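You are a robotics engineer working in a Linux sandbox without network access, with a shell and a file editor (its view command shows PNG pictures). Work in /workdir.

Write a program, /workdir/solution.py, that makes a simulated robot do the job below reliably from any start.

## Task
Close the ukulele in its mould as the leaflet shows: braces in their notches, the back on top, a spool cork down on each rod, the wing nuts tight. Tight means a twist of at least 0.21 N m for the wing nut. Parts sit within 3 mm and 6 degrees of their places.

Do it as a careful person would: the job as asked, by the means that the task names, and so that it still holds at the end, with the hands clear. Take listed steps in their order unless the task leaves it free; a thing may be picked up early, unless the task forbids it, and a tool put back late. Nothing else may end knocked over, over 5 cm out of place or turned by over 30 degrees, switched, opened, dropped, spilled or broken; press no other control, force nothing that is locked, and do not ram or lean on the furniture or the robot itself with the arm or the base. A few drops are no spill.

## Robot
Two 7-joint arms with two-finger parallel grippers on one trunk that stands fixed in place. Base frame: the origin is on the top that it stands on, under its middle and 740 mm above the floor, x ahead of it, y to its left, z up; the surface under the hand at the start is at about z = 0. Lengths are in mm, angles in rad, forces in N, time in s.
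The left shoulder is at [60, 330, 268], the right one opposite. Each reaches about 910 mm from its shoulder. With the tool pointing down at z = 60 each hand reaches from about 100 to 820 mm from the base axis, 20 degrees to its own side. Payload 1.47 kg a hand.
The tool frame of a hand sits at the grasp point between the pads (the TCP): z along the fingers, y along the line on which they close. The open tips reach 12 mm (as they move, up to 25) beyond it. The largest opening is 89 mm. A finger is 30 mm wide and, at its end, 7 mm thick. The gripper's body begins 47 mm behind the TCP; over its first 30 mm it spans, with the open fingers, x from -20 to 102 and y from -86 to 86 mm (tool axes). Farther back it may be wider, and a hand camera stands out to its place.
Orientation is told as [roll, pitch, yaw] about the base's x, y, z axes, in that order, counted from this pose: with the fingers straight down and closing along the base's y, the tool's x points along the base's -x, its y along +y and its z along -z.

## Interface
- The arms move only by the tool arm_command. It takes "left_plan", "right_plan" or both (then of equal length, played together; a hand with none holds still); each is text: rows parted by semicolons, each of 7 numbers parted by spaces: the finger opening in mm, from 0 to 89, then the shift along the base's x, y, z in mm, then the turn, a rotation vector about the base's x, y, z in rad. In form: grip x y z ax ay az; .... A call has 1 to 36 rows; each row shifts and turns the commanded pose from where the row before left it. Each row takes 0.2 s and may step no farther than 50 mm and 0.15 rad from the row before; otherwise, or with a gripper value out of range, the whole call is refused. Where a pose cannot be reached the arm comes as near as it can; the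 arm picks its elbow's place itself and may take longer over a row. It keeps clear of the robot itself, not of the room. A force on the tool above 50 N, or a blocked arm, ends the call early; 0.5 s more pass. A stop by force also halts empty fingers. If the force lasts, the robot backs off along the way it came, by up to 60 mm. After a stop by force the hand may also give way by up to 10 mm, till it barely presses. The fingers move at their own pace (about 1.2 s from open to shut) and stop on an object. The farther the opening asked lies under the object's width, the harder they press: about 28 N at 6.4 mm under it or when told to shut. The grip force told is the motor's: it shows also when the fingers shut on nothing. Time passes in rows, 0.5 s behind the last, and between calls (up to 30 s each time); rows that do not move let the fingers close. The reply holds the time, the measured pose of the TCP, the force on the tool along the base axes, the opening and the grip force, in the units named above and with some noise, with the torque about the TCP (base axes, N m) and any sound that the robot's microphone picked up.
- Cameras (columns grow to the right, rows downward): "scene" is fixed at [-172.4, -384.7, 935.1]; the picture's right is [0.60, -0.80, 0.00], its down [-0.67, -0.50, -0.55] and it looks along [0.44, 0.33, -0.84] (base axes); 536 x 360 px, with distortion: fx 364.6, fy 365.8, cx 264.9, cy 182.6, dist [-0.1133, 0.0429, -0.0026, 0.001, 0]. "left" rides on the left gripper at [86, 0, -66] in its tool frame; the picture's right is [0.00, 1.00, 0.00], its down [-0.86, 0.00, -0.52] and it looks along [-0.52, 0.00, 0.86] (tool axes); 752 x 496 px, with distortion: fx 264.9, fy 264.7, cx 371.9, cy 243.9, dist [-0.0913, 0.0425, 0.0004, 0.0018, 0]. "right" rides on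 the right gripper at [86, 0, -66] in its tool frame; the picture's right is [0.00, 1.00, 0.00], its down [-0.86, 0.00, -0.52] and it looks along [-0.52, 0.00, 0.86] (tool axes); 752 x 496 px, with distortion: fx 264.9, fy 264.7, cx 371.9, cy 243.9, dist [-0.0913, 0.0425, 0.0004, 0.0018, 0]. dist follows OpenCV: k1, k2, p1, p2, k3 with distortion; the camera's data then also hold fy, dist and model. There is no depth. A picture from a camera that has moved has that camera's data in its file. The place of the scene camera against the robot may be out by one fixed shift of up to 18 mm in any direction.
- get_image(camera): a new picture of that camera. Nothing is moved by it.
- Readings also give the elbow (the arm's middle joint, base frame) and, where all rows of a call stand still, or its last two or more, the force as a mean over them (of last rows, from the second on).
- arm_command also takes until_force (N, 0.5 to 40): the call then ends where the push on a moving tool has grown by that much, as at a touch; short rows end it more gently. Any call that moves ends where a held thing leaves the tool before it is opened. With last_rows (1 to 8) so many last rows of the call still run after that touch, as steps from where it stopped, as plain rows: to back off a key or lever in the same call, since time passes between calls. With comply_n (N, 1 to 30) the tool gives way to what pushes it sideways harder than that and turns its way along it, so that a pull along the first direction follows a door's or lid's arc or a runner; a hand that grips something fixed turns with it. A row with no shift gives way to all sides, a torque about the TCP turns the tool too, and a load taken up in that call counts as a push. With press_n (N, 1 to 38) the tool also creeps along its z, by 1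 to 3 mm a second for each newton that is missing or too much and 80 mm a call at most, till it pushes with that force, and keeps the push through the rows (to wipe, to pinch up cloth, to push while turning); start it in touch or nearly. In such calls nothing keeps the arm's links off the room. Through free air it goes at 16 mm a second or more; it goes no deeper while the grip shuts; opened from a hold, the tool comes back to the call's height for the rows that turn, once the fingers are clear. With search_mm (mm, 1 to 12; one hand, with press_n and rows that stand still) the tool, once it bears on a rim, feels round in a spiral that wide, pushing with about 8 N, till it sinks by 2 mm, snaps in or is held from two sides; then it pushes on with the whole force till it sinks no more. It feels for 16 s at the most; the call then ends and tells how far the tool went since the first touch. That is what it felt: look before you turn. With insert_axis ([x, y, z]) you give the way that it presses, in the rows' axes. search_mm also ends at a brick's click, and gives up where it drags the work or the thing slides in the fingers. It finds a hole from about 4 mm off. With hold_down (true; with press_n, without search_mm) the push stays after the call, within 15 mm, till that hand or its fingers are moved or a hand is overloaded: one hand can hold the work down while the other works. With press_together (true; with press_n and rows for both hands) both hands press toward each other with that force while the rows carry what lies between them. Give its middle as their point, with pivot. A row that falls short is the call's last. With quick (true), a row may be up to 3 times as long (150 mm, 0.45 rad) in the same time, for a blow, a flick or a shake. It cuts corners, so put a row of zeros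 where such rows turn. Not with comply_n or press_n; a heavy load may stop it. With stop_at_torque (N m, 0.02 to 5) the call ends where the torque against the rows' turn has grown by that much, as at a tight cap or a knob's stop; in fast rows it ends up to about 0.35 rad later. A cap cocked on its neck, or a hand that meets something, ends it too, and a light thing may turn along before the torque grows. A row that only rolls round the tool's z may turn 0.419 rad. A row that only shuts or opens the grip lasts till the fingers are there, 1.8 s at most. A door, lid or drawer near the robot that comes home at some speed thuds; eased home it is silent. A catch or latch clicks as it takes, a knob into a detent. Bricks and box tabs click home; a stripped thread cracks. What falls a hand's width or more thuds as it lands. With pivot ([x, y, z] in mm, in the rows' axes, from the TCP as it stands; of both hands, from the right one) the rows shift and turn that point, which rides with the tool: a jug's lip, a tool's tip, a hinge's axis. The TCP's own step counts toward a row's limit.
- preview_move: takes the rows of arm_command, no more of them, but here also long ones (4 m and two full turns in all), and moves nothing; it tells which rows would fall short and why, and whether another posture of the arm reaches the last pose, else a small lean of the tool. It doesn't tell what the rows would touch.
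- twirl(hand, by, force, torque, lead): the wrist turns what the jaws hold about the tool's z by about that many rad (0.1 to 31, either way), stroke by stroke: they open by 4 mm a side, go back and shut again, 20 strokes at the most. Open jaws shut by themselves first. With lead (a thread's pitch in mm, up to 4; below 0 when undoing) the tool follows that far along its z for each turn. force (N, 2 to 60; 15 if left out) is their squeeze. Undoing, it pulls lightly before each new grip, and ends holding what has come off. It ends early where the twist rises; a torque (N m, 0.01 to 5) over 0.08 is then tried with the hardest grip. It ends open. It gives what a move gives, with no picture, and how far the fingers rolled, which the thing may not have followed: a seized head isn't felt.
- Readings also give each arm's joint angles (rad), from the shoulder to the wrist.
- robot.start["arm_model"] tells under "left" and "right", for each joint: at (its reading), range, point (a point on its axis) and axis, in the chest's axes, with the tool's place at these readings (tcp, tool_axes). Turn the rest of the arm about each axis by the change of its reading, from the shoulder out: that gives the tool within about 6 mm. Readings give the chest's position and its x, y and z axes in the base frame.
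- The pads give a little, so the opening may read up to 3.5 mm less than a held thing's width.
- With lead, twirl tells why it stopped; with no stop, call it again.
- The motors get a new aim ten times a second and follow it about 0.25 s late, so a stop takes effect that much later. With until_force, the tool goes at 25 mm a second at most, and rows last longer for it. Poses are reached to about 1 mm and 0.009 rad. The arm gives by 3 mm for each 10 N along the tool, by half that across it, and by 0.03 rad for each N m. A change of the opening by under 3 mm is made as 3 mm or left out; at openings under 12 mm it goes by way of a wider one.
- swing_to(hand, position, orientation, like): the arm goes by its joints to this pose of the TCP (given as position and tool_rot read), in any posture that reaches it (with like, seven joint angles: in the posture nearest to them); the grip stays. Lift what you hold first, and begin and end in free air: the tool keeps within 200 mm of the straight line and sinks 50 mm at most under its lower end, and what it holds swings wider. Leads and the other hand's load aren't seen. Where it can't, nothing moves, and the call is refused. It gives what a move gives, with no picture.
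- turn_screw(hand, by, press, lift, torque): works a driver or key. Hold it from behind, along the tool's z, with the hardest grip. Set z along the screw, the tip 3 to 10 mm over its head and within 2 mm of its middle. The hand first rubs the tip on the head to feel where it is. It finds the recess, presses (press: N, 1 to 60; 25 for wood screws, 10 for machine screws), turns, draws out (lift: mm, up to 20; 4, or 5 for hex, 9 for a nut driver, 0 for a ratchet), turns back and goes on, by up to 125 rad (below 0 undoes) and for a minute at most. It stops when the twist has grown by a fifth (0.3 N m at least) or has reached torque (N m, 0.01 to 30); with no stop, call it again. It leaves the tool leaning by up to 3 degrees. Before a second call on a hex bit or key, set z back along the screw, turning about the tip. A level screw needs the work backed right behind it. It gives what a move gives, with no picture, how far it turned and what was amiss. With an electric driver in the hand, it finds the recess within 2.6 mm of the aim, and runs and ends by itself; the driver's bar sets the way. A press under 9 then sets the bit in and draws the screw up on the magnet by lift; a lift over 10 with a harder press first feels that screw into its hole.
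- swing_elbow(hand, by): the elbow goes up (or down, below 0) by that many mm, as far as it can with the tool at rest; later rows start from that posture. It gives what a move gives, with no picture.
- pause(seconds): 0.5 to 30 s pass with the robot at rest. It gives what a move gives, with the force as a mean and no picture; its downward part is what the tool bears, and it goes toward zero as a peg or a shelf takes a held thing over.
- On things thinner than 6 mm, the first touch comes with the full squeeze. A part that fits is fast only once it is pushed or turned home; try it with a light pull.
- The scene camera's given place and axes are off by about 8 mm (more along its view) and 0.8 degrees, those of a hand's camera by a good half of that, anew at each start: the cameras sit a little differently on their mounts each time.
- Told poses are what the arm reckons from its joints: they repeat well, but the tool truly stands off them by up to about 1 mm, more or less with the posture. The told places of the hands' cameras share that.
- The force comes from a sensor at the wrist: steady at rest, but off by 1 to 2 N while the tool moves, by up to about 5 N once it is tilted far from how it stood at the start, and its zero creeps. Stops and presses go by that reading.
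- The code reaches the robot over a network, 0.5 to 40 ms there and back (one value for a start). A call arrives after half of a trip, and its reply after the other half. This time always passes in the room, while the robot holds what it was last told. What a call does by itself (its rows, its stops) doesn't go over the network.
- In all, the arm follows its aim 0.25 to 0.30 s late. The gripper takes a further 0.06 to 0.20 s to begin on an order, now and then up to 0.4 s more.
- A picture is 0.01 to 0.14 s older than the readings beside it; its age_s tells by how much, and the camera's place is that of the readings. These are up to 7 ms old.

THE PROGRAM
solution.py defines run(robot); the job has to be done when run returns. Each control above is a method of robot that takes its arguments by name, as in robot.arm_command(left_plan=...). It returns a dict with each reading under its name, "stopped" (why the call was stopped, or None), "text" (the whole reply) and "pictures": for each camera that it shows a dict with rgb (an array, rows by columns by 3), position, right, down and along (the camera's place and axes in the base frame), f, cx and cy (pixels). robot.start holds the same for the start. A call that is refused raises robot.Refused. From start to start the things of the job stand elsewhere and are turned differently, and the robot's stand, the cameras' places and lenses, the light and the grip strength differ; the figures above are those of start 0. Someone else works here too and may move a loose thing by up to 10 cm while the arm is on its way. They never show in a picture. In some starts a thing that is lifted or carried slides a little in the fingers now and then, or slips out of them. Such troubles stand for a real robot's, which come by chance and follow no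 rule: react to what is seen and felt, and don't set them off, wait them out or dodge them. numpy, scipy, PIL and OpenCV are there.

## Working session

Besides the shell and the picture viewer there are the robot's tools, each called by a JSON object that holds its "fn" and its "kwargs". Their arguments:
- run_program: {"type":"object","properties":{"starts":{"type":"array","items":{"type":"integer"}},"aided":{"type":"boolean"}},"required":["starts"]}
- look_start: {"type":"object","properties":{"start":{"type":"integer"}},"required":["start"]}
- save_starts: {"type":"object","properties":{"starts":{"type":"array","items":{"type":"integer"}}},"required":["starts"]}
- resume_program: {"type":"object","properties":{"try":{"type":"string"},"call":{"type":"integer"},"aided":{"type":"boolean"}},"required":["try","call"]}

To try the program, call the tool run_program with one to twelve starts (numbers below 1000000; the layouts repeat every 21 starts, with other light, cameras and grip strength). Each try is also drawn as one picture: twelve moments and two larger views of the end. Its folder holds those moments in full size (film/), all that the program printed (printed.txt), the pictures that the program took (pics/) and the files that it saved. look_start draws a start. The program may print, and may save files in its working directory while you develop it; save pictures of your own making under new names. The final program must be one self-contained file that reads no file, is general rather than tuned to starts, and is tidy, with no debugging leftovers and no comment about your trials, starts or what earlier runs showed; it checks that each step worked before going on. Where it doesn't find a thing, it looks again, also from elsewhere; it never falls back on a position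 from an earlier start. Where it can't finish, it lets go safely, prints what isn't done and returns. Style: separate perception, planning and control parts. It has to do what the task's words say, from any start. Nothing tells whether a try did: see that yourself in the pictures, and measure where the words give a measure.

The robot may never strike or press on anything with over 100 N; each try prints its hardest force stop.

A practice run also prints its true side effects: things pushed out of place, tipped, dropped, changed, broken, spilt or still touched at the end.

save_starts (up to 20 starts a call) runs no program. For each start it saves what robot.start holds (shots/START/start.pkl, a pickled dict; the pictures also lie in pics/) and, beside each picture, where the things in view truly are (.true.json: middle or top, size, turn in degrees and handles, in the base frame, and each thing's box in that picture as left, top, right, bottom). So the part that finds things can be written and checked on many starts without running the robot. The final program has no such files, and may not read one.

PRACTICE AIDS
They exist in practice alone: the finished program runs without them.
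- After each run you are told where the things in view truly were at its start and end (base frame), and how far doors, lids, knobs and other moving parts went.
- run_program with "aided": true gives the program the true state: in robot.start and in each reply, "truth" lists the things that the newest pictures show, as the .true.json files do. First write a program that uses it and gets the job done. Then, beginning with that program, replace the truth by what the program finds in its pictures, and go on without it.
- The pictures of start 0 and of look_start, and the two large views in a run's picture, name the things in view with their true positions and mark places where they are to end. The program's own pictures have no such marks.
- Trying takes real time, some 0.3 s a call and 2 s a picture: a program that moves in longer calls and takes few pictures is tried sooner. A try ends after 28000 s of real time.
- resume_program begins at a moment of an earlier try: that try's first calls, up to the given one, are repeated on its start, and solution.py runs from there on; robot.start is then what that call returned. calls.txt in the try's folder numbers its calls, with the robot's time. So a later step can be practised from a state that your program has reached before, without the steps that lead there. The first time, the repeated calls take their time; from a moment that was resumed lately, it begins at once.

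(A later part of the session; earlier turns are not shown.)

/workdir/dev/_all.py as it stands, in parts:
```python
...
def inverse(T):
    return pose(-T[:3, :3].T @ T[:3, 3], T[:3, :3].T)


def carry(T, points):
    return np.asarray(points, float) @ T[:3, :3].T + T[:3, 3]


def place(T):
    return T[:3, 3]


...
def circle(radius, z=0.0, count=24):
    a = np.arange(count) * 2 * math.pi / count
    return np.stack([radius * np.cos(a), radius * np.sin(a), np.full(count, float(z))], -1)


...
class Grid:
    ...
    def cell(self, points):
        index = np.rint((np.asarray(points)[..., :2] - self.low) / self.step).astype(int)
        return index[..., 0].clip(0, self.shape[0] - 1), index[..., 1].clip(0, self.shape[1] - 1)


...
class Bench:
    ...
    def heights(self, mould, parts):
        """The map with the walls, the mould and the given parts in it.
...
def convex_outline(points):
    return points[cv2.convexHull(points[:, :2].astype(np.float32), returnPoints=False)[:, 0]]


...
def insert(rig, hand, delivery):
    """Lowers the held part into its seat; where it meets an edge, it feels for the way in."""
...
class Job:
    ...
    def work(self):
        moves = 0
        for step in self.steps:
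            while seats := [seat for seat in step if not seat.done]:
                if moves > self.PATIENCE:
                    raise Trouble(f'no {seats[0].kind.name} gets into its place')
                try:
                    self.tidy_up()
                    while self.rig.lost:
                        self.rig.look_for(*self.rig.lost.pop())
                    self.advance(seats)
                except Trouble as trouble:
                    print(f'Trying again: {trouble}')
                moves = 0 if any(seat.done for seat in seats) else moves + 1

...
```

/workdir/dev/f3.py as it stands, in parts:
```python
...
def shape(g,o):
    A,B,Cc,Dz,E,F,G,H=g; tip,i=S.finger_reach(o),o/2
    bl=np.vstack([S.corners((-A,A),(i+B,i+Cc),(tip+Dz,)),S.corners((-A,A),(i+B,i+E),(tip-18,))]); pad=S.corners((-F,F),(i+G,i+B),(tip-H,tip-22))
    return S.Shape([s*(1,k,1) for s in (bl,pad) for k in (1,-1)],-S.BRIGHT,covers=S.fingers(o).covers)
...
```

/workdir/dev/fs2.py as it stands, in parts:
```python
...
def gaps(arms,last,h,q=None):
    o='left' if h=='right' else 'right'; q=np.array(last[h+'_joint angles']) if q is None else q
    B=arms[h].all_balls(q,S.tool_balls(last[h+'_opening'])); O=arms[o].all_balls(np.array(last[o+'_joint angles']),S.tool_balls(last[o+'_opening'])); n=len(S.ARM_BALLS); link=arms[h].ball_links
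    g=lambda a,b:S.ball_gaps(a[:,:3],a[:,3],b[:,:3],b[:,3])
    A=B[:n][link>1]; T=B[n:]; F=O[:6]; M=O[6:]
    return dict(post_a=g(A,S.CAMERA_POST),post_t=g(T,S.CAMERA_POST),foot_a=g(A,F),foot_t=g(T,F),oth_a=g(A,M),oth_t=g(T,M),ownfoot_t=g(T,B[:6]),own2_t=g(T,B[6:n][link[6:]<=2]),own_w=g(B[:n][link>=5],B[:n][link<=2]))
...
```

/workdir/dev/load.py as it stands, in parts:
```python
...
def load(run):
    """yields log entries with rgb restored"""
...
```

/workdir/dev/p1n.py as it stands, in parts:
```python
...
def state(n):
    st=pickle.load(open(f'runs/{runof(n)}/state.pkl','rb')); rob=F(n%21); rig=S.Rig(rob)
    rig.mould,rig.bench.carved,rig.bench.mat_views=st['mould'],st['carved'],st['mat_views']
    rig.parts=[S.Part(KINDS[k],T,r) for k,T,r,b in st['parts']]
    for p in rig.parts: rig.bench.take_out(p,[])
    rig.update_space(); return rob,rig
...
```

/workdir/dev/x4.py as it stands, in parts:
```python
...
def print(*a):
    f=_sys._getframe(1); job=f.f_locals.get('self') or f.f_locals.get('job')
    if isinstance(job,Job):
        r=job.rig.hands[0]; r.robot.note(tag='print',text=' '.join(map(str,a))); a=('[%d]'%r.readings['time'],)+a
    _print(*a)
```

```bash
cd /workdir; for n in 43 44 45 46 47 48 50 52; do echo "== $n"; python3 dev/lg.py 017_start$n | cut -c1-70 | awk '{printf "%s; ", $0} END {print ""}' | sed 's/snap[0-9]* //g; s/Trying again: //g; s/  */ /g' | cut -c1-1300; done
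```

```text
== 43
121 short brace0 [162 68] l c1.1 seat; 180 middle brace0 [111 108] r c1.7 seat; 211 long brace0 [240 23] l c14.8 carry; 232 long brace0 [241 23] l c14.9 carry; 248 long brace0 [240 23] l c14.3 carry; 261 !! something is in the way at the long brace; 265 long brace0 [241 22] l c16.0 carry; 268 long brace0 [240 24] l c14.1 carry; 275 !! something is in the way at the long brace; 280 long brace0 [241 24] r c17.3 carry; 294 !! something is in the way at the long brace; 299 long brace0 [241 25] l c16.1 carry; 315 !! the fingers missed the long brace; 320 long brace0 [241 24] l c17.7 carry; 322 long brace0 [234 23] r c12.5 carry; 381 !! no long brace that can be taken is to be seen; 432 !! no long brace that can be taken is to be seen; 480 !! no long brace that can be taken is to be seen; 523 !! no long brace that can be taken is to be seen; 574 !! no long brace that can be taken is to be seen; 622 !! no long brace that can be taken is to be seen; 680 !! no long brace that can be taken is to be seen; 731 !! no long brace that can be taken is to be seen; 772 !! no long brace that can be taken is to be seen; 812 !! no long brace that can be taken is to be seen; 860 !! no long brace that can be taken is to be seen; 906 !! no long brace that can be taken is to be seen; 906 !! Giving up: no
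== 44
121 long brace0 [ 113 -180] l c2.3 seat; 154 long brace0 [ 114 -180] l c2.1 seat; 185 short brace0 [176 97] l c2.9 seat; 187 short brace0 [177 96] r c3.1 seat; 219 middle brace0 [187 -73] l c3.3 seat; 243 back0 [359 287] l c1.3 seat; 266 spool0 [ 334 -184] r c0.8 seat; 295 spool0 [ 504 -236] r c0.6 seat; 316 spool0 [ 643 -312] r c2.1 seat; 344 spool0 [ 426 -235] r c0.9 seat; 369 spool0 [ 409 -139] l c2.9 seat; 411 wing nut1 [ 258 -200] l c10.3 stand; 436 wing nut0 [318 300] r c1.2 seat; 453 !! the wing nut has slipped out; 465 wing nut0 [318 302] l c1.6 seat; 594 wing nut1 [ 574 -318] r c11.7 carry; 609 !! the wing nut has slipped out; 621 wing nut0 [ 507 -167] l c2.0 seat; 757 wing nut1 [ 346 -252] l c10.8 carry; 783 wing nut1 [412 317] l c5.7 stand; 791 wing nut1 [415 315] l c5.7 stand; 800 !! the fingers missed the wing nut; 804 wing nut1 [414 315] r c7.3 stand; 824 wing nut0 [412 324] l c0.9 seat; 954 wing nut1 [ 325 -118] l c14.1 carry; 967 !! the fingers missed the wing nut; 972 wing nut1 [475 -42] r c14.3 carry; 998 wing nut1 [ 389 -210] r c5.9 stand; 1011 !! the fingers missed the wing nut; 1015 wing nut1 [ 388 -206] l c6.4 stand; 1020 wing nut1 [ 399 -216] r c6.3 stand; 1043 wing nut0 [ 558 -280] r c1.1 seat; 1058 wing nut1 [ 562 -285] r c6.0 stand; 1084 wing nut0 [ 278 
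== 45
113 long brace0 [ 114 -115] r c1.9 seat; 159 middle brace0 [109 125] r c1.6 seat; 183 short brace0 [150 206] r c1.3 seat; 195 short brace0 [150 205] r c1.3 seat; 213 back0 [359 320] l c1.4 seat; 244 spool0 [ 605 -263] r c0.8 seat; 272 spool0 [ 528 -337] r c1.1 seat; 293 spool0 [ 288 -193] l c0.8 seat; 319 spool0 [ 186 -259] l c0.9 seat; 348 spool0 [ 423 -142] r c1.6 seat; 355 spool0 [ 423 -142] r c1.6 seat; 395 !! the right hand fell short: None; 395 wing nut1 [ 355 -231] r c6.4 stand; 422 wing nut0 [407 310] l c0.6 seat; 551 wing nut1 [ 507 -219] r c8.1 stand; 577 wing nut0 [407 310] l c0.5 seat; 692 !! the wing nut is not between the fingers; 717 wing nut1 [ 483 -164] r c9.8 stand; 744 wing nut0 [ 567 -280] r c1.1 seat; 859 !! the wing nut is not between the fingers; 882 wing nut1 [ 466 -268] r c10.9 carry; 902 wing nut1 [ 345 -206] l c6.2 stand; 909 wing nut1 [ 346 -208] l c6.1 stand; 918 !! the fingers missed the wing nut; 921 wing nut1 [ 346 -208] r c6.9 stand; 928 wing nut1 [ 333 -207] l c8.1 stand; 957 wing nut0 [317 300] r c1.4 seat; 976 wing nut1 [312 303] r c6.2 stand; 1008 wing nut0 [ 557 -280] r c0.9 seat; 1024 wing nut1 [ 562 -285] r c5.9 stand; 1053 wing nut0 [407 310] l c0.9 seat; 1070 wing nut1 [417 310] l c6.0 stand; 1078 wing nut1 [415 313] l c5.9 stand; 1098 wi
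== 46
106 short brace0 [ 311 -117] l c1.2 seat; 154 middle brace0 [78 87] r c2.8 seat; 192 long brace0 [197 26] r c10.5 carry; 200 long brace0 [199 26] r c11.1 carry; 201 long brace0 [198 26] r c10.4 carry; 203 long brace0 [199 26] r c11.0 carry; 205 long brace0 [198 26] r c10.4 carry; 207 long brace0 [199 26] r c11.0 carry; 208 long brace0 [198 26] r c10.4 carry; 210 long brace0 [199 26] r c11.0 carry; 212 long brace0 [198 26] r c10.4 carry; 214 long brace0 [199 26] r c11.0 carry; 215 long brace0 [198 26] r c10.4 carry; 217 long brace0 [199 26] r c11.0 carry; 219 long brace0 [198 26] r c10.4 carry; 220 long brace0 [199 26] r c11.1 carry; 222 long brace0 [198 26] r c10.4 carry; 224 long brace0 [199 26] r c11.0 carry; 226 long brace0 [198 26] r c10.4 carry; 227 long brace0 [199 26] r c11.0 carry; 229 long brace0 [198 26] r c10.4 carry; 231 long brace0 [199 26] r c11.1 carry; 232 long brace0 [198 26] r c10.4 carry; 234 !! Giving up: no long brace gets into its place; 234 !! Not in place: long brace, back, spool, spool, spool, spool, s; 
== 47
114 long brace0 [117 534] l c2.2 seat; 168 short brace0 [200 654] l c1.2 seat; 191 middle brace0 [312 162] l c5.1 seat; 199 !! something is in the way at the middle brace; 203 middle brace0 [312 162] l c4.0 seat; 211 !! something is in the way at the middle brace; 215 middle brace0 [310 162] l c5.9 seat; 238 back0 [379 609] l c1.3 seat; 260 spool0 [517 82] l c0.7 seat; 286 spool0 [584 -45] l c2.3 seat; 314 spool0 [ 46 178] r c2.4 seat; 346 spool0 [400 30] l c2.2 seat; 374 spool0 [486 155] r c2.2 seat; 399 spool0 [-33 179] r c3.2 seat; 430 wing nut1 [428 118] l c5.2 stand; 462 wing nut0 [309 611] l c0.9 seat; 588 wing nut1 [118 42] l c5.9 stand; 613 wing nut0 [309 611] l c1.4 seat; 738 wing nut1 [90 94] r c10.4 stand; 763 wing nut0 [449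 101] l c0.6 seat; 890 wing nut1 [217 71] r c9.7 carry; 911 wing nut1 [346 95] l c5.2 stand; 918 wing nut1 [346 98] l c5.7 stand; 940 wing nut0 [309 611] l c1.2 seat; 945 wing nut0 [309 611] l c0.8 seat; 950 !! something is in the way at the wing nut; 953 wing nut0 [309 611] l c1.4 seat; 958 wing nut0 [310 614] l c2.2 seat; 963 !! something is in the way at the wing nut; 966 wing nut0 [310 613] l c2.9 seat; 974 !! something is in the way at the wing nut; 978 wing nut0 [309 611] l c3.7 seat; 982 wing nut0 [310 614] l c4.7 seat; 988 wing nut0 [311 612
== 48
124 short brace0 [194 328] r c2.5 seat; 155 !! something is in the way at the short brace; 158 middle brace0 [ 260 -182] l c1.2 seat; 189 short brace0 [196 328] r c5.1 seat; 200 !! something is in the way at the short brace; 202 short brace0 [196 327] r c6.9 seat; 220 !! something is in the way at the short brace; 223 short brace0 [196 327] r c8.5 seat; 227 !! something is in the way at the short brace; 230 long brace0 [197 54] r c8.9 carry; 256 long brace0 [ 309 -201] l c1.2 seat; 283 short brace0 [196 327] r c11.0 seat; 297 !! something is in the way at the short brace; 299 short brace0 [196 327] r c13.0 seat; 312 !! something is in the way at the short brace; 315 short brace0 [195 327] r c14.1 seat; 320 !! something is in the way at the short brace; 322 short brace0 [196 327] r c16.7 seat; 327 !! something is in the way at the short brace; 330 short brace0 [196 327] r c18.8 seat; 335 !! something is in the way at the short brace; 337 short brace0 [196 327] r c21.0 seat; 342 !! something is in the way at the short brace; 345 short brace0 [195 328] r c22.2 seat; 350 !! something is in the way at the short brace; 353 short brace0 [195 327] r c24.3 seat; 357 !! something is in the way at the short brace; 360 short brace0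 [196 327] r c26.8 seat; 365 !! something is in the way at th
== 50
112 short brace0 [413 250] l c0.7 seat; 160 long brace0 [ 81 -125] l c1.6 seat; 184 middle brace0 [ 225 -108] l c2.7 seat; 210 long brace0 [ 15 -169] l c3.0 seat; 240 back0 [442 357] l c1.7 seat; 265 spool0 [ 658 -307] r c2.0 seat; 299 spool0 [ 347 -208] r c0.7 seat; 318 spool0 [ 336 -134] l c3.5 seat; 345 spool0 [98 -9] l c3.6 seat; 373 spool0 [ 177 -309] l c4.4 seat; 384 !! no way for the left arm; 385 spool0 [ 177 -309] l c4.8 seat; 424 wing nut1 [81 78] r c7.6 stand; 448 wing nut0 [358 310] l c0.8 seat; 468 !! the wing nut has slipped out; 479 wing nut0 [357 310] l c0.8 seat; 609 wing nut1 [ 484 -136] r c9.5 stand; 633 wing nut0 [358 310] l c0.7 seat; 651 !! the wing nut has slipped out; 660 wing nut1 [360 223] l c5.7 stand; 683 wing nut0 [388 330] l c0.7 seat; 694 wing nut1 [385 334] l c7.7 stand; 719 wing nut0 [478 330] l c1.1 seat; 732 wing nut1 [482 334] l c5.6 stand; 746 !! the wing nut has slipped out; 758 wing nut1 [465 299] l c5.8 stand; 783 wing nut0 [368 340] l c0.9 seat; 794 wing nut1 [365 345] l c8.5 stand; 824 wing nut0 [348 270] r c1.0 seat; 841 wing nut1 [344 267] l c5.9 stand; 858 !! the wing nut has slipped out; 868 wing nut1 [353 339] l c7.5 stand; 896 wing nut0 [318 270] r c0.9 seat; 912 wing nut1 [314 268] r c6.4 stand; 946 wing nut0 [ 558 -290] r c1.4 sea
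== 52
104 middle brace0 [103 186] r c2.1 seat; 139 middle brace0 [103 185] r c2.5 seat; 160 long brace0 [121 53] r c2.1 seat; 179 short brace0 [182 395] l c7.2 seat; 213 back0 [374 421] l c1.2 seat; 235 spool0 [ 65 -88] l c1.8 seat; 244 spool0 [ 65 -88] l c1.7 seat; 268 spool0 [426 -68] r c1.1 seat; 295 spool0 [ 53 -159] l c1.9 seat; 303 !! the right arm was stopped: stopped (right hand); 303 spool0 [ 53 -159] l c1.9 seat; 324 spool0 [ 341 -115] l c0.8 seat; 347 spool0 [ 679 -132] r c7.2 seat; 381 wing nut1 [ 418 -155] l c5.7 stand; 408 wing nut0 [308 410] l c1.2 seat; 544 wing nut1 [ 270 -103] l c7.3 stand; 569 wing nut0 [308 410] l c1.6 seat; 673 !! the wing nut is not between the fingers; 703 wing nut1 [270 -53] l c5.8 stand; 726 wing nut0 [308 410] l c1.6 seat; 859 wing nut1 [ 160 -142] l c9.4 carry; 889 wing nut1 [401 414] l c5.6 stand; 894 wing nut1 [399 412] l c5.6 stand; 902 !! the fingers missed the wing nut; 906 wing nut1 [399 411] l c7.6 stand; 907 wing nut1 [402 410] l c5.6 stand; 916 !! the fingers missed the wing nut; 920 wing nut1 [402 409] l c7.5 stand; 921 wing nut1 [405 406] l c5.6 stand; 930 !! the fingers missed the wing nut; 934 wing nut1 [402 407] l c7.6 stand; 935 wing nut1 [409 396] l c5.7 stand; 945 !! the fingers missed the wing nut; 949 wing nut1 [407 396] l 
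```

```bash
cd /workdir; export OMP_NUM_THREADS=1 OPENBLAS_NUM_THREADS=1; sed -e "s/S.tool_balls(last\[h+'_opening'\])/S.OPEN_TOOL/; s/S.tool_balls(last\[o+'_opening'\])/S.OPEN_TOOL/" dev/fs2.py > dev/fs3.py; python3 dev/fs3.py | grep -A3 '_t$'; python3 dev/lg.py 017_start48 145 158 | cut -c1-140
```

```text
post_t
    ok -18[118,39,28] -14[118,39,69] -12[71,106,26] -10[72,106,69] -6[118,40,117]
    short 23[-121,-96,553]
    ref 16[-70,105,398] 16[-70,-105,398] 19[-77,83,457]
--
foot_t
    ok -4[196,314,103] 1[197,315,70] 19[177,-309,121] 19[152,206,29] 20[151,206,72]
    short -2[196,314,57]
    ref 14[177,-309,119]
--
oth_t
    ok -4[294,-17,406] 23[491,203,303] 26[324,24,406] 28[186,-259,118] 28[390,141,398]
    short 67[196,316,55]
    ref 26[177,-309,119] 69[-70,105,398]
ownfoot_t
    ok 4[169,-339,264] 10[100,-442,269] 19[87,207,264] 25[124,448,261] 25[105,-205,266]
    short 
    ref 34[128,444,278]
own2_t
    ok 18[169,-339,264] 24[87,207,264] 27[100,-442,269] 28[16,-264,363] 30[124,448,261]
    short 
    ref 32[128,444,278]
148.8 r arm 1 g24 d[0. 0. 0.] a0.00  -> [263.6  38.5 207.7] y-3.14 o23.8 F[0.2 0.1 0. ] Tz-0.01 
150.4 l swi  -> [388.8 139.6 397.6] y2.62 o88.9 F[ 0.1  0.4 -0.1] Tz0.00 
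152.5 r swi  -> [196.8 315.7 120. ] y1.77 o23.8 F[0.2 0.  0.7] Tz0.00 
   look pick 67
153.6 r arm 2 g24 d[  0.2   0.5 -48.2] a-0.00  -> [196.7 315.9  71.6] y1.77 o23.8 F[ 0.3 -0.3  0.3] Tz0.00 
   look pick 69
155.3 r arm 9 g24 d[ -0.9  -0.1 -42.2] a0.00 until=4 -> [196.2 315.9  54.7] y1.77 o23.8 F[0.4 0.1 0. ] Tz0.00 
155   !! Trying again: something is in the way at the short brace
```

```bash
cd /workdir; export OMP_NUM_THREADS=1 OPENBLAS_NUM_THREADS=1; cat dev/p2.py dev/hm.py dev/sv.py; cat dev/p1.py; cat dev/ed.py
```

```text
"""why no move: p2.py N x y"""
import sys; sys.path.insert(0,'dev')
from p1 import *
def setup(n,x,y):
    rob,rig=state(n); part=min(rig.parts,key=lambda p:np.hypot(*(S.place(p.pose)[:2]-(x,y))))
    for seats in S.seats_by_step():
        if any(s.kind is part.kind for s in seats): break
        rig.parts=[p for p in rig.parts if not any(s.kind is p.kind for s in seats)]+[S.Part(s.kind,rig.mould@s.pose) for s in seats]
    rig.update_space(); return rig,part,S.Planner([rig.lone_mover(h) for h in rig.hands],rig.mould,rig.floor,seats,rig.on_mat,[])
if __name__=='__main__':
  a=list(map(int,sys.argv[1:]))
  for n,x,y in zip(a[::3],a[1::3],a[2::3]):
    rig,part,PL=setup(n,x,y); rows=[]
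    for g in S.grasps_of(part.kind,part.rest):
        for yaw in (np.radians(range(0,360,15)) if part.kind is S.SPOOL else [0]):
            T=part.pose@S.turn(S.Z,yaw)@g.tool; b=S.tool_balls(g.opening); gap=PL.movers[0].tool_gap
            rows.append((PL.tightness(T[None],g.opening)[0]+g.cost,gap(T,b[b[:,3]>6]),gap(T,b[b[:,3]<=6]),g,T))
    ok=[r for r in rows if np.isfinite(r[0])]; print(n,x,y,'options',len(rows),'free',len(ok))
    if not ok:
        for r in sorted(rows,key=lambda r:-min(r[1]-4,r[2]-.8))[:5]: print('  body %.1f tips %.1f pitch %.0f yaw %.0f op %d'%(r[1],r[2],np.degrees(np.arcsin(r[4][2,0])),np.degrees(np.arctan2(-r[4][1,0],-r[4][0,0])),r[3].opening))
    k=0
    for i,r in enumerate(sorted(ok,key=lambda r:r[0])):
        for m in PL.movers:
            R=PL.reach(m,r[4],S.laden_balls(part.kind,r[3],r[3].opening),r[0])
            if R and k<3: k+=1; print('  rank',i,hn(R),'cost %.1f pitch %.0f yaw %.0f'%(R.cost,np.degrees(np.arcsin(r[4][2,0])),np.degrees(np.arctan2(-r[4][1,0],-r[4][0,0]))),R.joints)
        if k>=3: break
import sys; sys.path.insert(0,'dev')
from p1 import *
def render(rig,H=None):
    H=rig.bench.heights(rig.mould,rig.parts) if H is None else H
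    v=(np.sqrt(np.clip(H,0,300)/300)*255).astype(np.uint8); im=cv2.applyColorMap(v,cv2.COLORMAP_TURBO); im[H==0]=(255,255,255); im[H>1000]=0
    im=im[::-1,::-1]; im=cv2.resize(im,None,fx=2,fy=2,interpolation=cv2.INTER_NEAREST)
    g=rig.bench.grid
    def px(p): return (int((g.shape[1]-1-(p[1]-g.low[1])/g.step)*2),int((g.shape[0]-1-(p[0]-g.low[0])/g.step)*2))
    for x in range(0,900,200):
        for y in range(-800,1001,200): cv2.drawMarker(im,px((x,y)),(0,0,0),0,6); cv2.putText(im,f'{x},{y}',px((x,y)),0,.3,(0,0,0))
    return im
if __name__=='__main__':
    for n in map(int,sys.argv[1:]):
        rob,rig=state(n); cv2.imwrite(f'v/hm{n}.png',render(rig)[60:-100,100:-50])
"""survey replay: replay(run) -> rig with state, pictures"""
import sys,time; sys.path.insert(0,'dev')
from load import *
S=module()
KINDS={k.name:k for k in S.BRACES+[S.BACK,S.SPOOL,S.NUT,S.BRACE_REST]}
def runof(n): return sorted(g for g in glob.glob(f'/workdir/runs/*_start{n}') if os.path.exists(g+'/state.pkl'))[-1].split('/')[-1]
def alltruth(run):
    T={}
    for name,kw,r,t in pickle.load(open(f'/workdir/runs/{run}/log.pkl','rb')):
        for x in r.get('truth') or []:
            if not any(k[0]==x['name'] and np.linalg.norm(np.subtract(k[1],x['centre']))<3 for k in T): T[(x['name'],tuple(x['centre']))]=x
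    return list(T.values())
def prep(run):
    st=pickle.load(open(f'/workdir/runs/{run}/state.pkl','rb'))
    cams={h:S.Camera(*v[:3],v[3] if abs(v[3][0,3])<50 else S.shift(*S.place(st['mould'])-S.place(v[3]))) for h,v in st['hands'].items()}; cams,P=pictures(S,run,cams)
    return st,P
def crops(P,xyz,k=4,r=70,sc=4,items=()):
    Q=sorted((p for p in P if p.shows(p.project(np.array([xyz],float)))[0]),key=lambda p:np.linalg.norm(S.place(p.pose)-xyz))[:k]; out=[]
    for p in Q:
        u,v=(p.project(np.array([xyz],float))[0]*sc).astype(int); im=overlay(S,p,items,sc); im=cv2.copyMakeBorder(im,r*sc,r*sc,r*sc,r*sc,cv2.BORDER_CONSTANT); out.append(im[v:v+2*r*sc,u:u+2*r*sc])
    while len(out)<k: out.append(np.zeros((2*r*sc,2*r*sc,3),np.uint8))
    return np.hstack(out)
"""offline planning on the survey maps"""
import sys; sys.path.insert(0,'dev')
from sv import *
from fake2 import F
def state(n):
    st=pickle.load(open(f'runs/{runof(n)}/state.pkl','rb')); rob=F(n%21); rig=S.Rig(rob)
    rig.mould,rig.bench.carved,rig.bench.mat_views=st['mould'],st['carved'],st['mat_views']
    rig.parts=[S.Part(KINDS[k],T,r) for k,T,r,b in st['parts']]
    for p in rig.parts: rig.bench.take_out(p,[])
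    rig.update_space(); return rob,rig
def hn(r): return 'LR'[int(r.arm.points[0,1]<0)]
def describe(m):
    g=m.grasp; T=m.reach.pose; pit=np.degrees(np.arcsin(T[2,0])); d=m.delivery
    return '%s %s r%d %s cost %.1f (%.1f,%.1f) pitch %.0f op %.0f hov %d/%d q5 %.1f/%.1f -> %s'%(m.part.kind.name,S.place(m.part.pose)[:2].round(),m.part.rest,hn(m.reach),m.cost,m.reach.cost,d.reach.cost,pit,g.opening,m.reach.approach[2],d.reach.approach[2],m.reach.joints[4],d.reach.joints[4],'seat' if d.seat else 'PASS '+describe(d.passed) if d.passed else ('up ' if g.use=='stand' else 'cramped ' if g.cramped else 'RELAY ')+str(S.place(d.laid.pose)[:2].round()))
if __name__=='__main__':
  lim=float(sys.argv[1])
  for n in map(int,sys.argv[2:]):
    rob,rig=state(n); t=time.time(); fixed=[]; count=0; relays=0
    for seats in S.seats_by_step():
        while any(s.part is None for s in seats):
            op=[s for s in seats if s.part is None]; parts=[p for p in rig.parts if p not in fixed and any(s.kind is p.kind for s in op)]
            t1=time.time(); PL=S.Planner([rig.lone_mover(h) for h in rig.hands],rig.mould,rig.floor,op,rig.on_mat,[]); m=PL.best_move(parts); count+=1
            if m is None or count>40:
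                print(n,'NO MOVE',[(p.kind.name,S.place(p.pose)[:2].round(),p.rest) for p in parts],round(time.time()-t1))
                for p in parts: rig.parts.remove(p)
                rig.update_space(); break
            d=m.delivery; relays+=bool(d.laid and m.grasp.use!='stand')
            if max(m.reach.cost,d.reach.cost)>lim or d.passed or m.grasp.cramped or time.time()-t1>12: print(n,describe(m),'t %.0f'%(time.time()-t1))
            h=[h for h in rig.hands if h.arm is m.reach.arm][0]; part=m.part
            try:
                h.readings[h.name+'_opening']=m.grasp.opening; rig.go(h,m.reach.joints,m.reach.approach); rig.parts.remove(m.part); rig.update_space()
                h.held=S.Part(m.part.kind,S.inverse(m.grasp.tool)); h.readings[h.name+'_opening']=m.grasp.width; rig.go(h,d.reach.joints,d.reach.approach)
                if d.passed:
                    m=d.passed; d=m.delivery; o=rig.other(h); o.readings[o.name+'_opening']=30
                    if not rig.swing(o,m.reach.joints): print('no way to take')
                    h.held=None; h=o; rig.go(h,d.reach.joints,d.reach.approach)
            except S.Trouble as e: print(n,'TROUBLE',e,'held' if h.held else 'empty',describe(m))
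            h.held=None
            if part in rig.parts: rig.parts.remove(part)
            if d.seat: d.seat.part=S.Part(m.part.kind,rig.mould@d.seat.pose); fixed.append(d.seat.part); rig.parts.append(d.seat.part)
            else: rig.parts.append(d.laid)
            rig.update_space()
    print(n,'moves',count,'relays',relays,'swings',rob.sw,'time',round(time.time()-t),flush=True)
def sub(p,a,b):
    p='/workdir/'+p; s=open(p).read(); assert s.count(a)==1,(p,s.count(a),a); open(p,'w').write(s.replace(a,b))
def between(p,a,b,new):
    p='/workdir/'+p; s=open(p).read(); i=s.index(a); j=s.index(b,i+1) if b else len(s); open(p,'w').write(s[:i]+new+s[j:])
```

```bash
cd /workdir; export OMP_NUM_THREADS=1 OPENBLAS_NUM_THREADS=1; cat > dev/bz.py <<'EOF'
"""bz.py N...: the braces of some layouts with their surroundings"""
import sys; sys.path.insert(0,'dev')
from hm import *
ims=[]
for n in map(int,sys.argv[1:]):
    rob,rig=state(n); H=rig.bench.heights(rig.mould,rig.parts); g=rig.bench.grid
    v=(np.sqrt(np.clip(H,0,300)/300)*255).astype(np.uint8); im=cv2.applyColorMap(v,cv2.COLORMAP_TURBO); im[H==0]=(255,255,255); im[H>1000]=0
    my=S.place(rig.mould)[1]; i0,j0=g.cell(np.array([-60,my-330])); i1,j1=g.cell(np.array([480,my+330])); sc=2
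    im=cv2.resize(im[i0:i1,j0:j1][::-1,::-1],None,fx=sc,fy=sc,interpolation=cv2.INTER_NEAREST).copy()
    px=lambda p:(int((j1-1-(p[1]-g.low[1])/g.step)*sc),int((i1-1-(p[0]-g.low[0])/g.step)*sc))
    for c,r in(((0,0),36),((60,330),62),((60,-330),62)): cv2.circle(im,px(c),int(r/2.5*sc),(90,90,90),-1)
    for p in rig.parts:
        if p.kind in S.BRACES:
            cv2.polylines(im,[np.array([px(q) for q in S.convex_outline(p.points)])],True,(0,0,255),1); cv2.putText(im,p.kind.name[0]+str(p.rest),px(S.place(p.pose)+(0,-12,0)),0,.45,(0,0,0))
            M=S.carry(S.inverse(rig.mould),S.carry(p.pose,[(-p.kind.length/2,0,0),(p.kind.length/2,0,0)]))
            if abs(M[:,0]).min()<135 and abs(M[:,1]).min()<180: print(n%21,p.kind.name,p.rest,'ends in mould frame',M.round().tolist())
    cv2.putText(im,'layout %d'%(n%21),(5,15),0,.5,(0,0,0)); ims.append(im)
h=min(i.shape[0] for i in ims); w=min(i.shape[1] for i in ims); ims=[i[:h,:w] for i in ims]
while len(ims)%3: ims.append(ims[0]*0)
cv2.imwrite('v/bz.png',np.vstack([np.hstack(ims[k:k+3]) for k in range(0,len(ims),3)]))
EOF
python3 dev/bz.py 22 25 27 35 39 40
```

```text
1 long brace 0 ends in mould frame [[-119.0, -91.0, 7.0], [-119.0, 58.0, 6.0]]
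6 middle brace 0 ends in mould frame [[-123.0, -273.0, 6.0], [-73.0, -172.0, 5.0]]
6 long brace 0 ends in mould frame [[-208.0, -42.0, 11.0], [-116.0, 75.0, 11.0]]
14 long brace 0 ends in mould frame [[-116.0, 29.0, 13.0], [-260.0, 68.0, 6.0]]
14 short brace 1 ends in mould frame [[-142.0, 153.0, 2.0], [-114.0, 235.0, 1.0]]
18 long brace 0 ends in mould frame [[-127.0, -54.0, 6.0], [-118.0, 95.0, 6.0]]
```

View /workdir/v/bz.png

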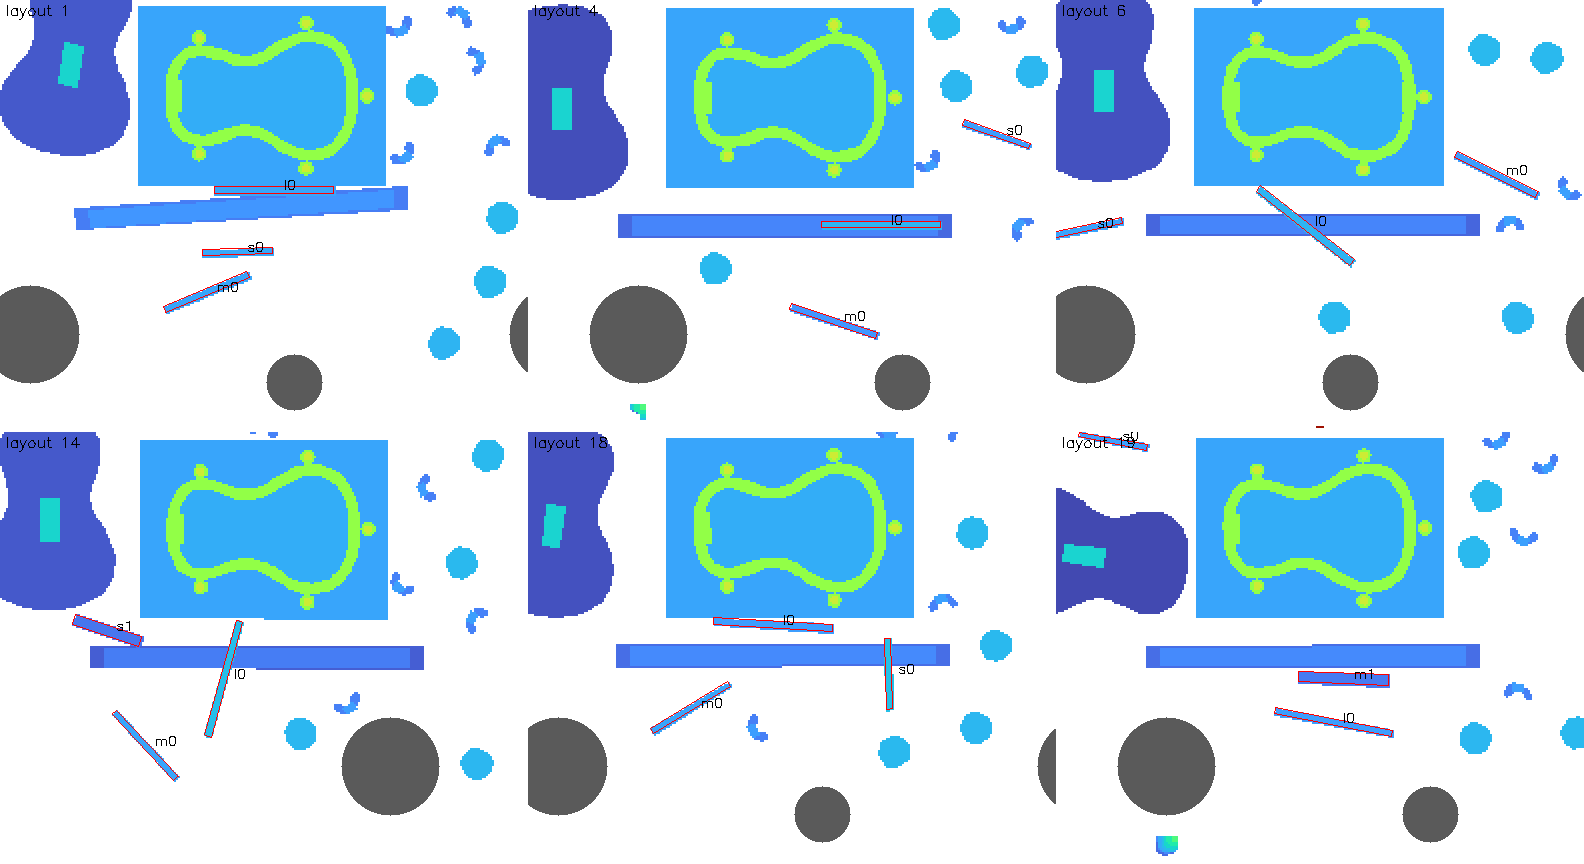

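```bash
cd /workdir; cat runs/018_*/printed.txt | grep -E "^(L|T|carry)" | cut -c1-70 | sort | head -50; python3 dev/gr.py 017 | grep carry | cut -c1-170 | head -24
```

```text
L free 32.7/32.7 dz2.8 o33 -> T@3 2
T 32.7/32.7 drop88 dz-0.1 o33 -> L5@27 3
T 32.7/32.7 drop88 dz0.3 o33 -> L5@34 3
T 32.7/32.7 to90 dz0.4 o33 -> T@0 2
T 33.3/33.3 drop88 dz0.3 o33 -> L5@31 3
Traceback (most recent call last):
carry free dz0.8 o33 -> L5@4 3
carry free dz1.0 o33 -> L5@4 4
carry free dz1.2 o33 -> L5@4 3
carry free dz1.3 o33 -> T@1 2
carry free dz1.5 o33 -> L5@5 3
 594 nut1 [ 574 -318] r c11.7 carry y[ 1.  -0.   0.2] pitch 0 o=33.1 (90, [0.0, 14.0])  the wing nut has slipped out
 757 nut1 [ 346 -252] l c10.8 carry y[-0. -0.  1.] pitch -9 o=16.8 (90, [0.0, 14.0]) 
 954 nut1 [ 325 -118] l c14.1 carry y[ 1.   0.  -0.2] pitch 46 o=8.8 (90, [0.0, 14.0])  the fingers missed the wing nut
 972 nut1 [475 -42] r c14.3 carry y[ 0.9 -0.   0.3] pitch 9 o=32.4 (90, [0.0, 14.0]) 
 882 nut1 [ 466 -268] r c10.9 carry y[ 1. -0.  0.] pitch -9 o=32.8 (90, [0.0, 14.0]) 
 890 nut1 [217  71] r c9.7 carry y[ 1. -0.  0.] pitch 0 o=32.8 (90, [0.0, 14.0]) 
 889 nut1 [111  -9] r c11.7 carry y[ 1.  -0.   0.2] pitch -17 o=10.4 (90, [0.0, 14.0])  the wing nut has slipped out
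 917 nut1 [492  52] l c12.5 carry y[-0.3 -0.   0.9] pitch 0 o=16.8 (90, [0.0, 14.0]) 
 1110 nut1 [71 -7] l c14.2 carry y[-1.   0.  -0.2] pitch -29 o=None (90, [-5.0, 18.0]) 
 1117 nut1 [ 71 -10] l c14.7 carry y[-0.9  0.  -0.3] pitch -29 o=12.8 (90, [-5.0, 18.0]) 
 1138 nut1 [ 261 -121] r c12.3 carry y[-0.8  0.  -0.6] pitch 9 o=15.2 (90, [0.0, 14.0]) 
 859 nut1 [ 160 -142] l c9.4 carry y[ 1. -0.  0.] pitch -0 o=32.6 (90, [0.0, 14.0]) 
```

```bash
cd /workdir; export OMP_NUM_THREADS=1 OPENBLAS_NUM_THREADS=1; cat > dev/gs.py <<'EOF'
import sys,pickle,glob,numpy as np
for d in sorted(glob.glob(f'/workdir/runs/{sys.argv[1]}*')):
    L=pickle.load(open(d+'/log.pkl','rb')); F=[]; out=[]; prev=None; held={}; tot={}
    for name,kw,r,_ in L:
        if name in('note','start','get_image') or 'refused' in r: continue
        for h in('left','right'):
            if r[h+'_finger_force']>10: F.append(r[h+'_finger_force'])
            if prev and prev[h+'_finger_force']>10 and prev[h+'_opening']>1.5:
                o=prev[h+'_opening']; k='face' if o<4 else 'brace' if o<8.5 else 'back' if 19<o<24 else 'tips' if 31<o<34.5 else 'spool' if o>34.5 else 'hub'
                tot[k]=tot.get(k,0)+r['time']-prev['time']
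                if r[h+'_opening']<1.5 or 'left the' in (r['stopped'] or ''): out.append('%s@%.0f z%.0f %s'%(k,r['time'],r[h+'_position'][2],name[:3]))
        prev=r
    print(d[-2:],'F %.1f'%np.median(F),{k:round(v) for k,v in tot.items()},out)
EOF
python3 dev/gs.py 01[578]
```

```text
24 F 25.3 {'brace': 34, 'back': 15, 'spool': 132, 'tips': 25, 'face': 562, 'hub': 60} []
25 F 25.3 {'brace': 56, 'back': 13, 'spool': 79, 'tips': 26, 'face': 516, 'hub': 1} []
35 F 25.8 {'brace': 16} []
42 F 24.4 {'brace': 57, 'back': 12, 'spool': 92, 'tips': 24, 'face': 580, 'hub': 40} []
43 F 21.9 {'brace': 39} []
44 F 27.9 {'brace': 37, 'back': 13, 'spool': 88, 'tips': 136, 'face': 49, 'hub': 182} ['face@453 z125 arm', 'tips@609 z116 swi']
45 F 22.8 {'brace': 35, 'back': 15, 'spool': 88, 'tips': 147, 'face': 49, 'hub': 159} []
46 F 27.8 {'brace': 23} []
47 F 27.8 {'brace': 41, 'back': 13, 'spool': 71, 'tips': 60, 'face': 42, 'hub': 162} []
48 F 27.9 {'brace': 36} []
49 F 20.8 {'brace': 67, 'back': 15, 'spool': 64, 'tips': 38, 'face': 78, 'hub': 300} ['hub@902 z71 arm']
50 F 27.8 {'brace': 37, 'back': 14, 'spool': 79, 'tips': 155, 'face': 22, 'hub': 54} ['face@468 z115 arm', 'face@651 z163 swi', 'tips@746 z99 swi', 'tips@858 z112 swi']
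51 F 22.8 {'brace': 87, 'back': 16, 'spool': 64, 'tips': 51, 'face': 73, 'hub': 268} []
52 F 27.8 {'brace': 39, 'back': 17, 'spool': 67, 'tips': 99, 'face': 52, 'hub': 170} []
53 F 27.9 {'tips': 68, 'back': 1, 'hub': 13} []
54 F 27.6 {'tips': 6} ['tips@166 z94 swi']
55 F 24.0 {'tips': 26} []
57 F 27.8 {'tips': 22} []
58 F 24.9 {'tips': 22} []
59 F 25.7 {'tips': 23, 'back': 13} []
```

```bash
cd /workdir; python3 dev/lg.py 017_start44 447 456 | cut -c1-170; echo; python3 dev/lg.py 017_start50 462 470 | cut -c1-170; echo; python3 dev/lg.py 017_start50 643 653 | cut -c1-170;  echo; python3 dev/lg.py 017_start50 738 748 | cut -c1-170; echo; python3 dev/lg.py 017_start44 602 611 | cut -c1-170
```

```text
447.4 r arm 2 g22 d[  0.1  -0.8 -47.6] a0.00  -> [318.  298.9  77.7] y-2.09 o22.4 F[0.7 0.2 0.4] Tz0.00 
   look pick 250
449.9 r arm 9 g22 d[  0.3  -0.1 -42.1] a-0.00 until=4 -> [318.  299.2  35.9] y-2.10 o22.4 F[0.4 0.3 0.5] Tz0.00 
451.3 r arm 1 g0 d[0. 0. 0.] a0.00  -> [318.  299.2  35.9] y-2.10 o2.9 F[0.5 0.2 0.9] Tz0.00 
452.9 r arm 4 g0 d[ 0.  0. 90.] a0.00  -> [317.8 299.3 124.6] y-2.10 o0.0 F[0.5 0.  0.7] Tz0.01  the held thing left the tool; the commanded pose is now the
453   !! Trying again: the wing nut has slipped out
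454.4 r pau  -> [317.7 299.3 124.6] y-2.10 o0.0 F[0.4 0.  0.3] Tz0.00 
455.8 r arm 1 g42 d[0. 0. 0.] a0.00  -> [317.8 299.3 124.6] y-2.10 o41.6 F[0.4 0.1 0.3] Tz0.00 

462.5 l arm 2 g22 d[ -0.3  -0.6 -48.4] a-0.02  -> [357.4 308.8  77.1] y-1.07 o21.6 F[0.4 0.2 0.5] Tz-0.01 
   look pick 272
465.0 l arm 9 g22 d[  0.1   0.1 -42. ] a0.02 until=4 -> [357.8 309.2  34.5] y-1.05 o21.6 F[-0.2  0.3  0.7] Tz0.00 
466.4 l arm 1 g0 d[0. 0. 0.] a0.00  -> [357.7 309.2  34.8] y-1.05 o2.8 F[-0.2  0.2  0.8] Tz0.00 
467.8 l arm 4 g0 d[ 0.  0. 90.] a0.00  -> [357.3 309.1 114.9] y-1.05 o0.0 F[-0.1  0.2  0.3] Tz-0.01  the held thing left the tool; the commanded pose is now the
468   !! Trying again: the wing nut has slipped out
469.3 r pau  -> [ 285.3 -200.   398. ] y-2.62 o46.8 F[0.6 0.1 0.2] Tz-0.01 

643.1 l arm 2 g22 d[ -0.6   1.5 -48.3] a0.01  -> [357.3 311.8  76.8] y2.11 o22.4 F[0.4 0.1 0.4] Tz0.01 
   look pick 383
645.6 l arm 9 g22 d[  0.    0.1 -42. ] a-0.00 until=4 -> [357.6 311.4  34.9] y2.10 o22.0 F[0.2 0.2 0.7] Tz0.00 
647.0 l arm 1 g0 d[0. 0. 0.] a0.00  -> [357.6 311.5  34.9] y2.10 o2.8 F[0.3 0.2 0.7] Tz0.00 
648.5 l arm 4 g0 d[ 0.  0. 90.] a0.00  -> [357.8 311.6 125.2] y2.10 o2.8 F[0.5 0.3 0.9] Tz0.00 
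   look pick 387
650.9 l swi  -> [369.5 187.8 162.7] y2.90 o0.0 F[-0.8 -1.8  1. ] Tz-0.01  the held thing left the tool; the commanded pose is now the
651   !! Trying again: the wing nut has slipped out
652.4 r pau  -> [ 439.9 -329.9  397.9] y3.14 o46.8 F[ 0.5  0.4 -0.1] Tz0.01 

738.9 l arm 2 g47 d[  0.1   1.  -48.3] a0.13  -> [502.1 343.3  67.3] y-2.62 o46.8 F[0.5 0.2 0.8] Tz-0.02 
   look pick 441
741.5 l arm 9 g47 d[  0.1   0.1 -42.2] a-0.00 until=4 -> [501.8 343.1  24.7] y-2.63 o46.8 F[0.2 0.3 0.9] Tz-0.01 
742.9 l arm 1 g0 d[0. 0. 0.] a0.00  -> [501.3 343.6  25. ] y-2.63 o32.8 F[-0.1  0.3  1.2] Tz-0.01 
744.4 l arm 4 g0 d[ 0.  0. 90.] a0.00  -> [501.1 343.1 115.6] y-2.63 o32.8 F[0.4 0.4 1.1] Tz0.00 
   look pick 445
746.3 l swi  -> [486.1 327.1  99.1] y-1.91 o0.0 F[ 0.4 -0.3  0.5] Tz0.03  the held thing left the tool; the commanded pose is now the
746   !! Trying again: the wing nut has slipped out
747.8 r pau  -> [ 439.8 -329.9  397.9] y3.14 o46.8 F[ 0.4  0.1 -0.1] Tz0.00 

602.7 r arm 9 g47 d[ -0.1  -0.1 -41.9] a0.00 until=4 -> [ 576.7 -318.5   26.5] y-2.19 o46.8 F[-0.1  0.5  1.3] Tz0.00 
604.1 r arm 1 g0 d[0. 0. 0.] a0.00  -> [ 576.7 -318.5   26.4] y-2.19 o33.1 F[0.3 0.3 1.7] Tz0.00 
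605.6 r arm 4 g0 d[ 0.  0. 90.] a0.00  -> [ 576.2 -318.1  116.4] y-2.19 o33.1 F[0.3 0.5 0.4] Tz0.00 
   look pick 355
607.8 r swi  -> [ 511.3 -252.   139.8] y-0.86 o33.1 F[0.4 0.8 1.3] Tz-0.01 
609.3 r swi  -> [ 440.6 -208.9  115.7] y-0.19 o0.0 F[0.3 0.6 0.7] Tz0.00  the held thing left the tool; the commanded pose is now the
609   !! Trying again: the wing nut has slipped out
610.9 r pau  -> [ 440.7 -208.9  115.6] y-0.19 o0.0 F[0.4 0.9 0.9] Tz0.00 
```

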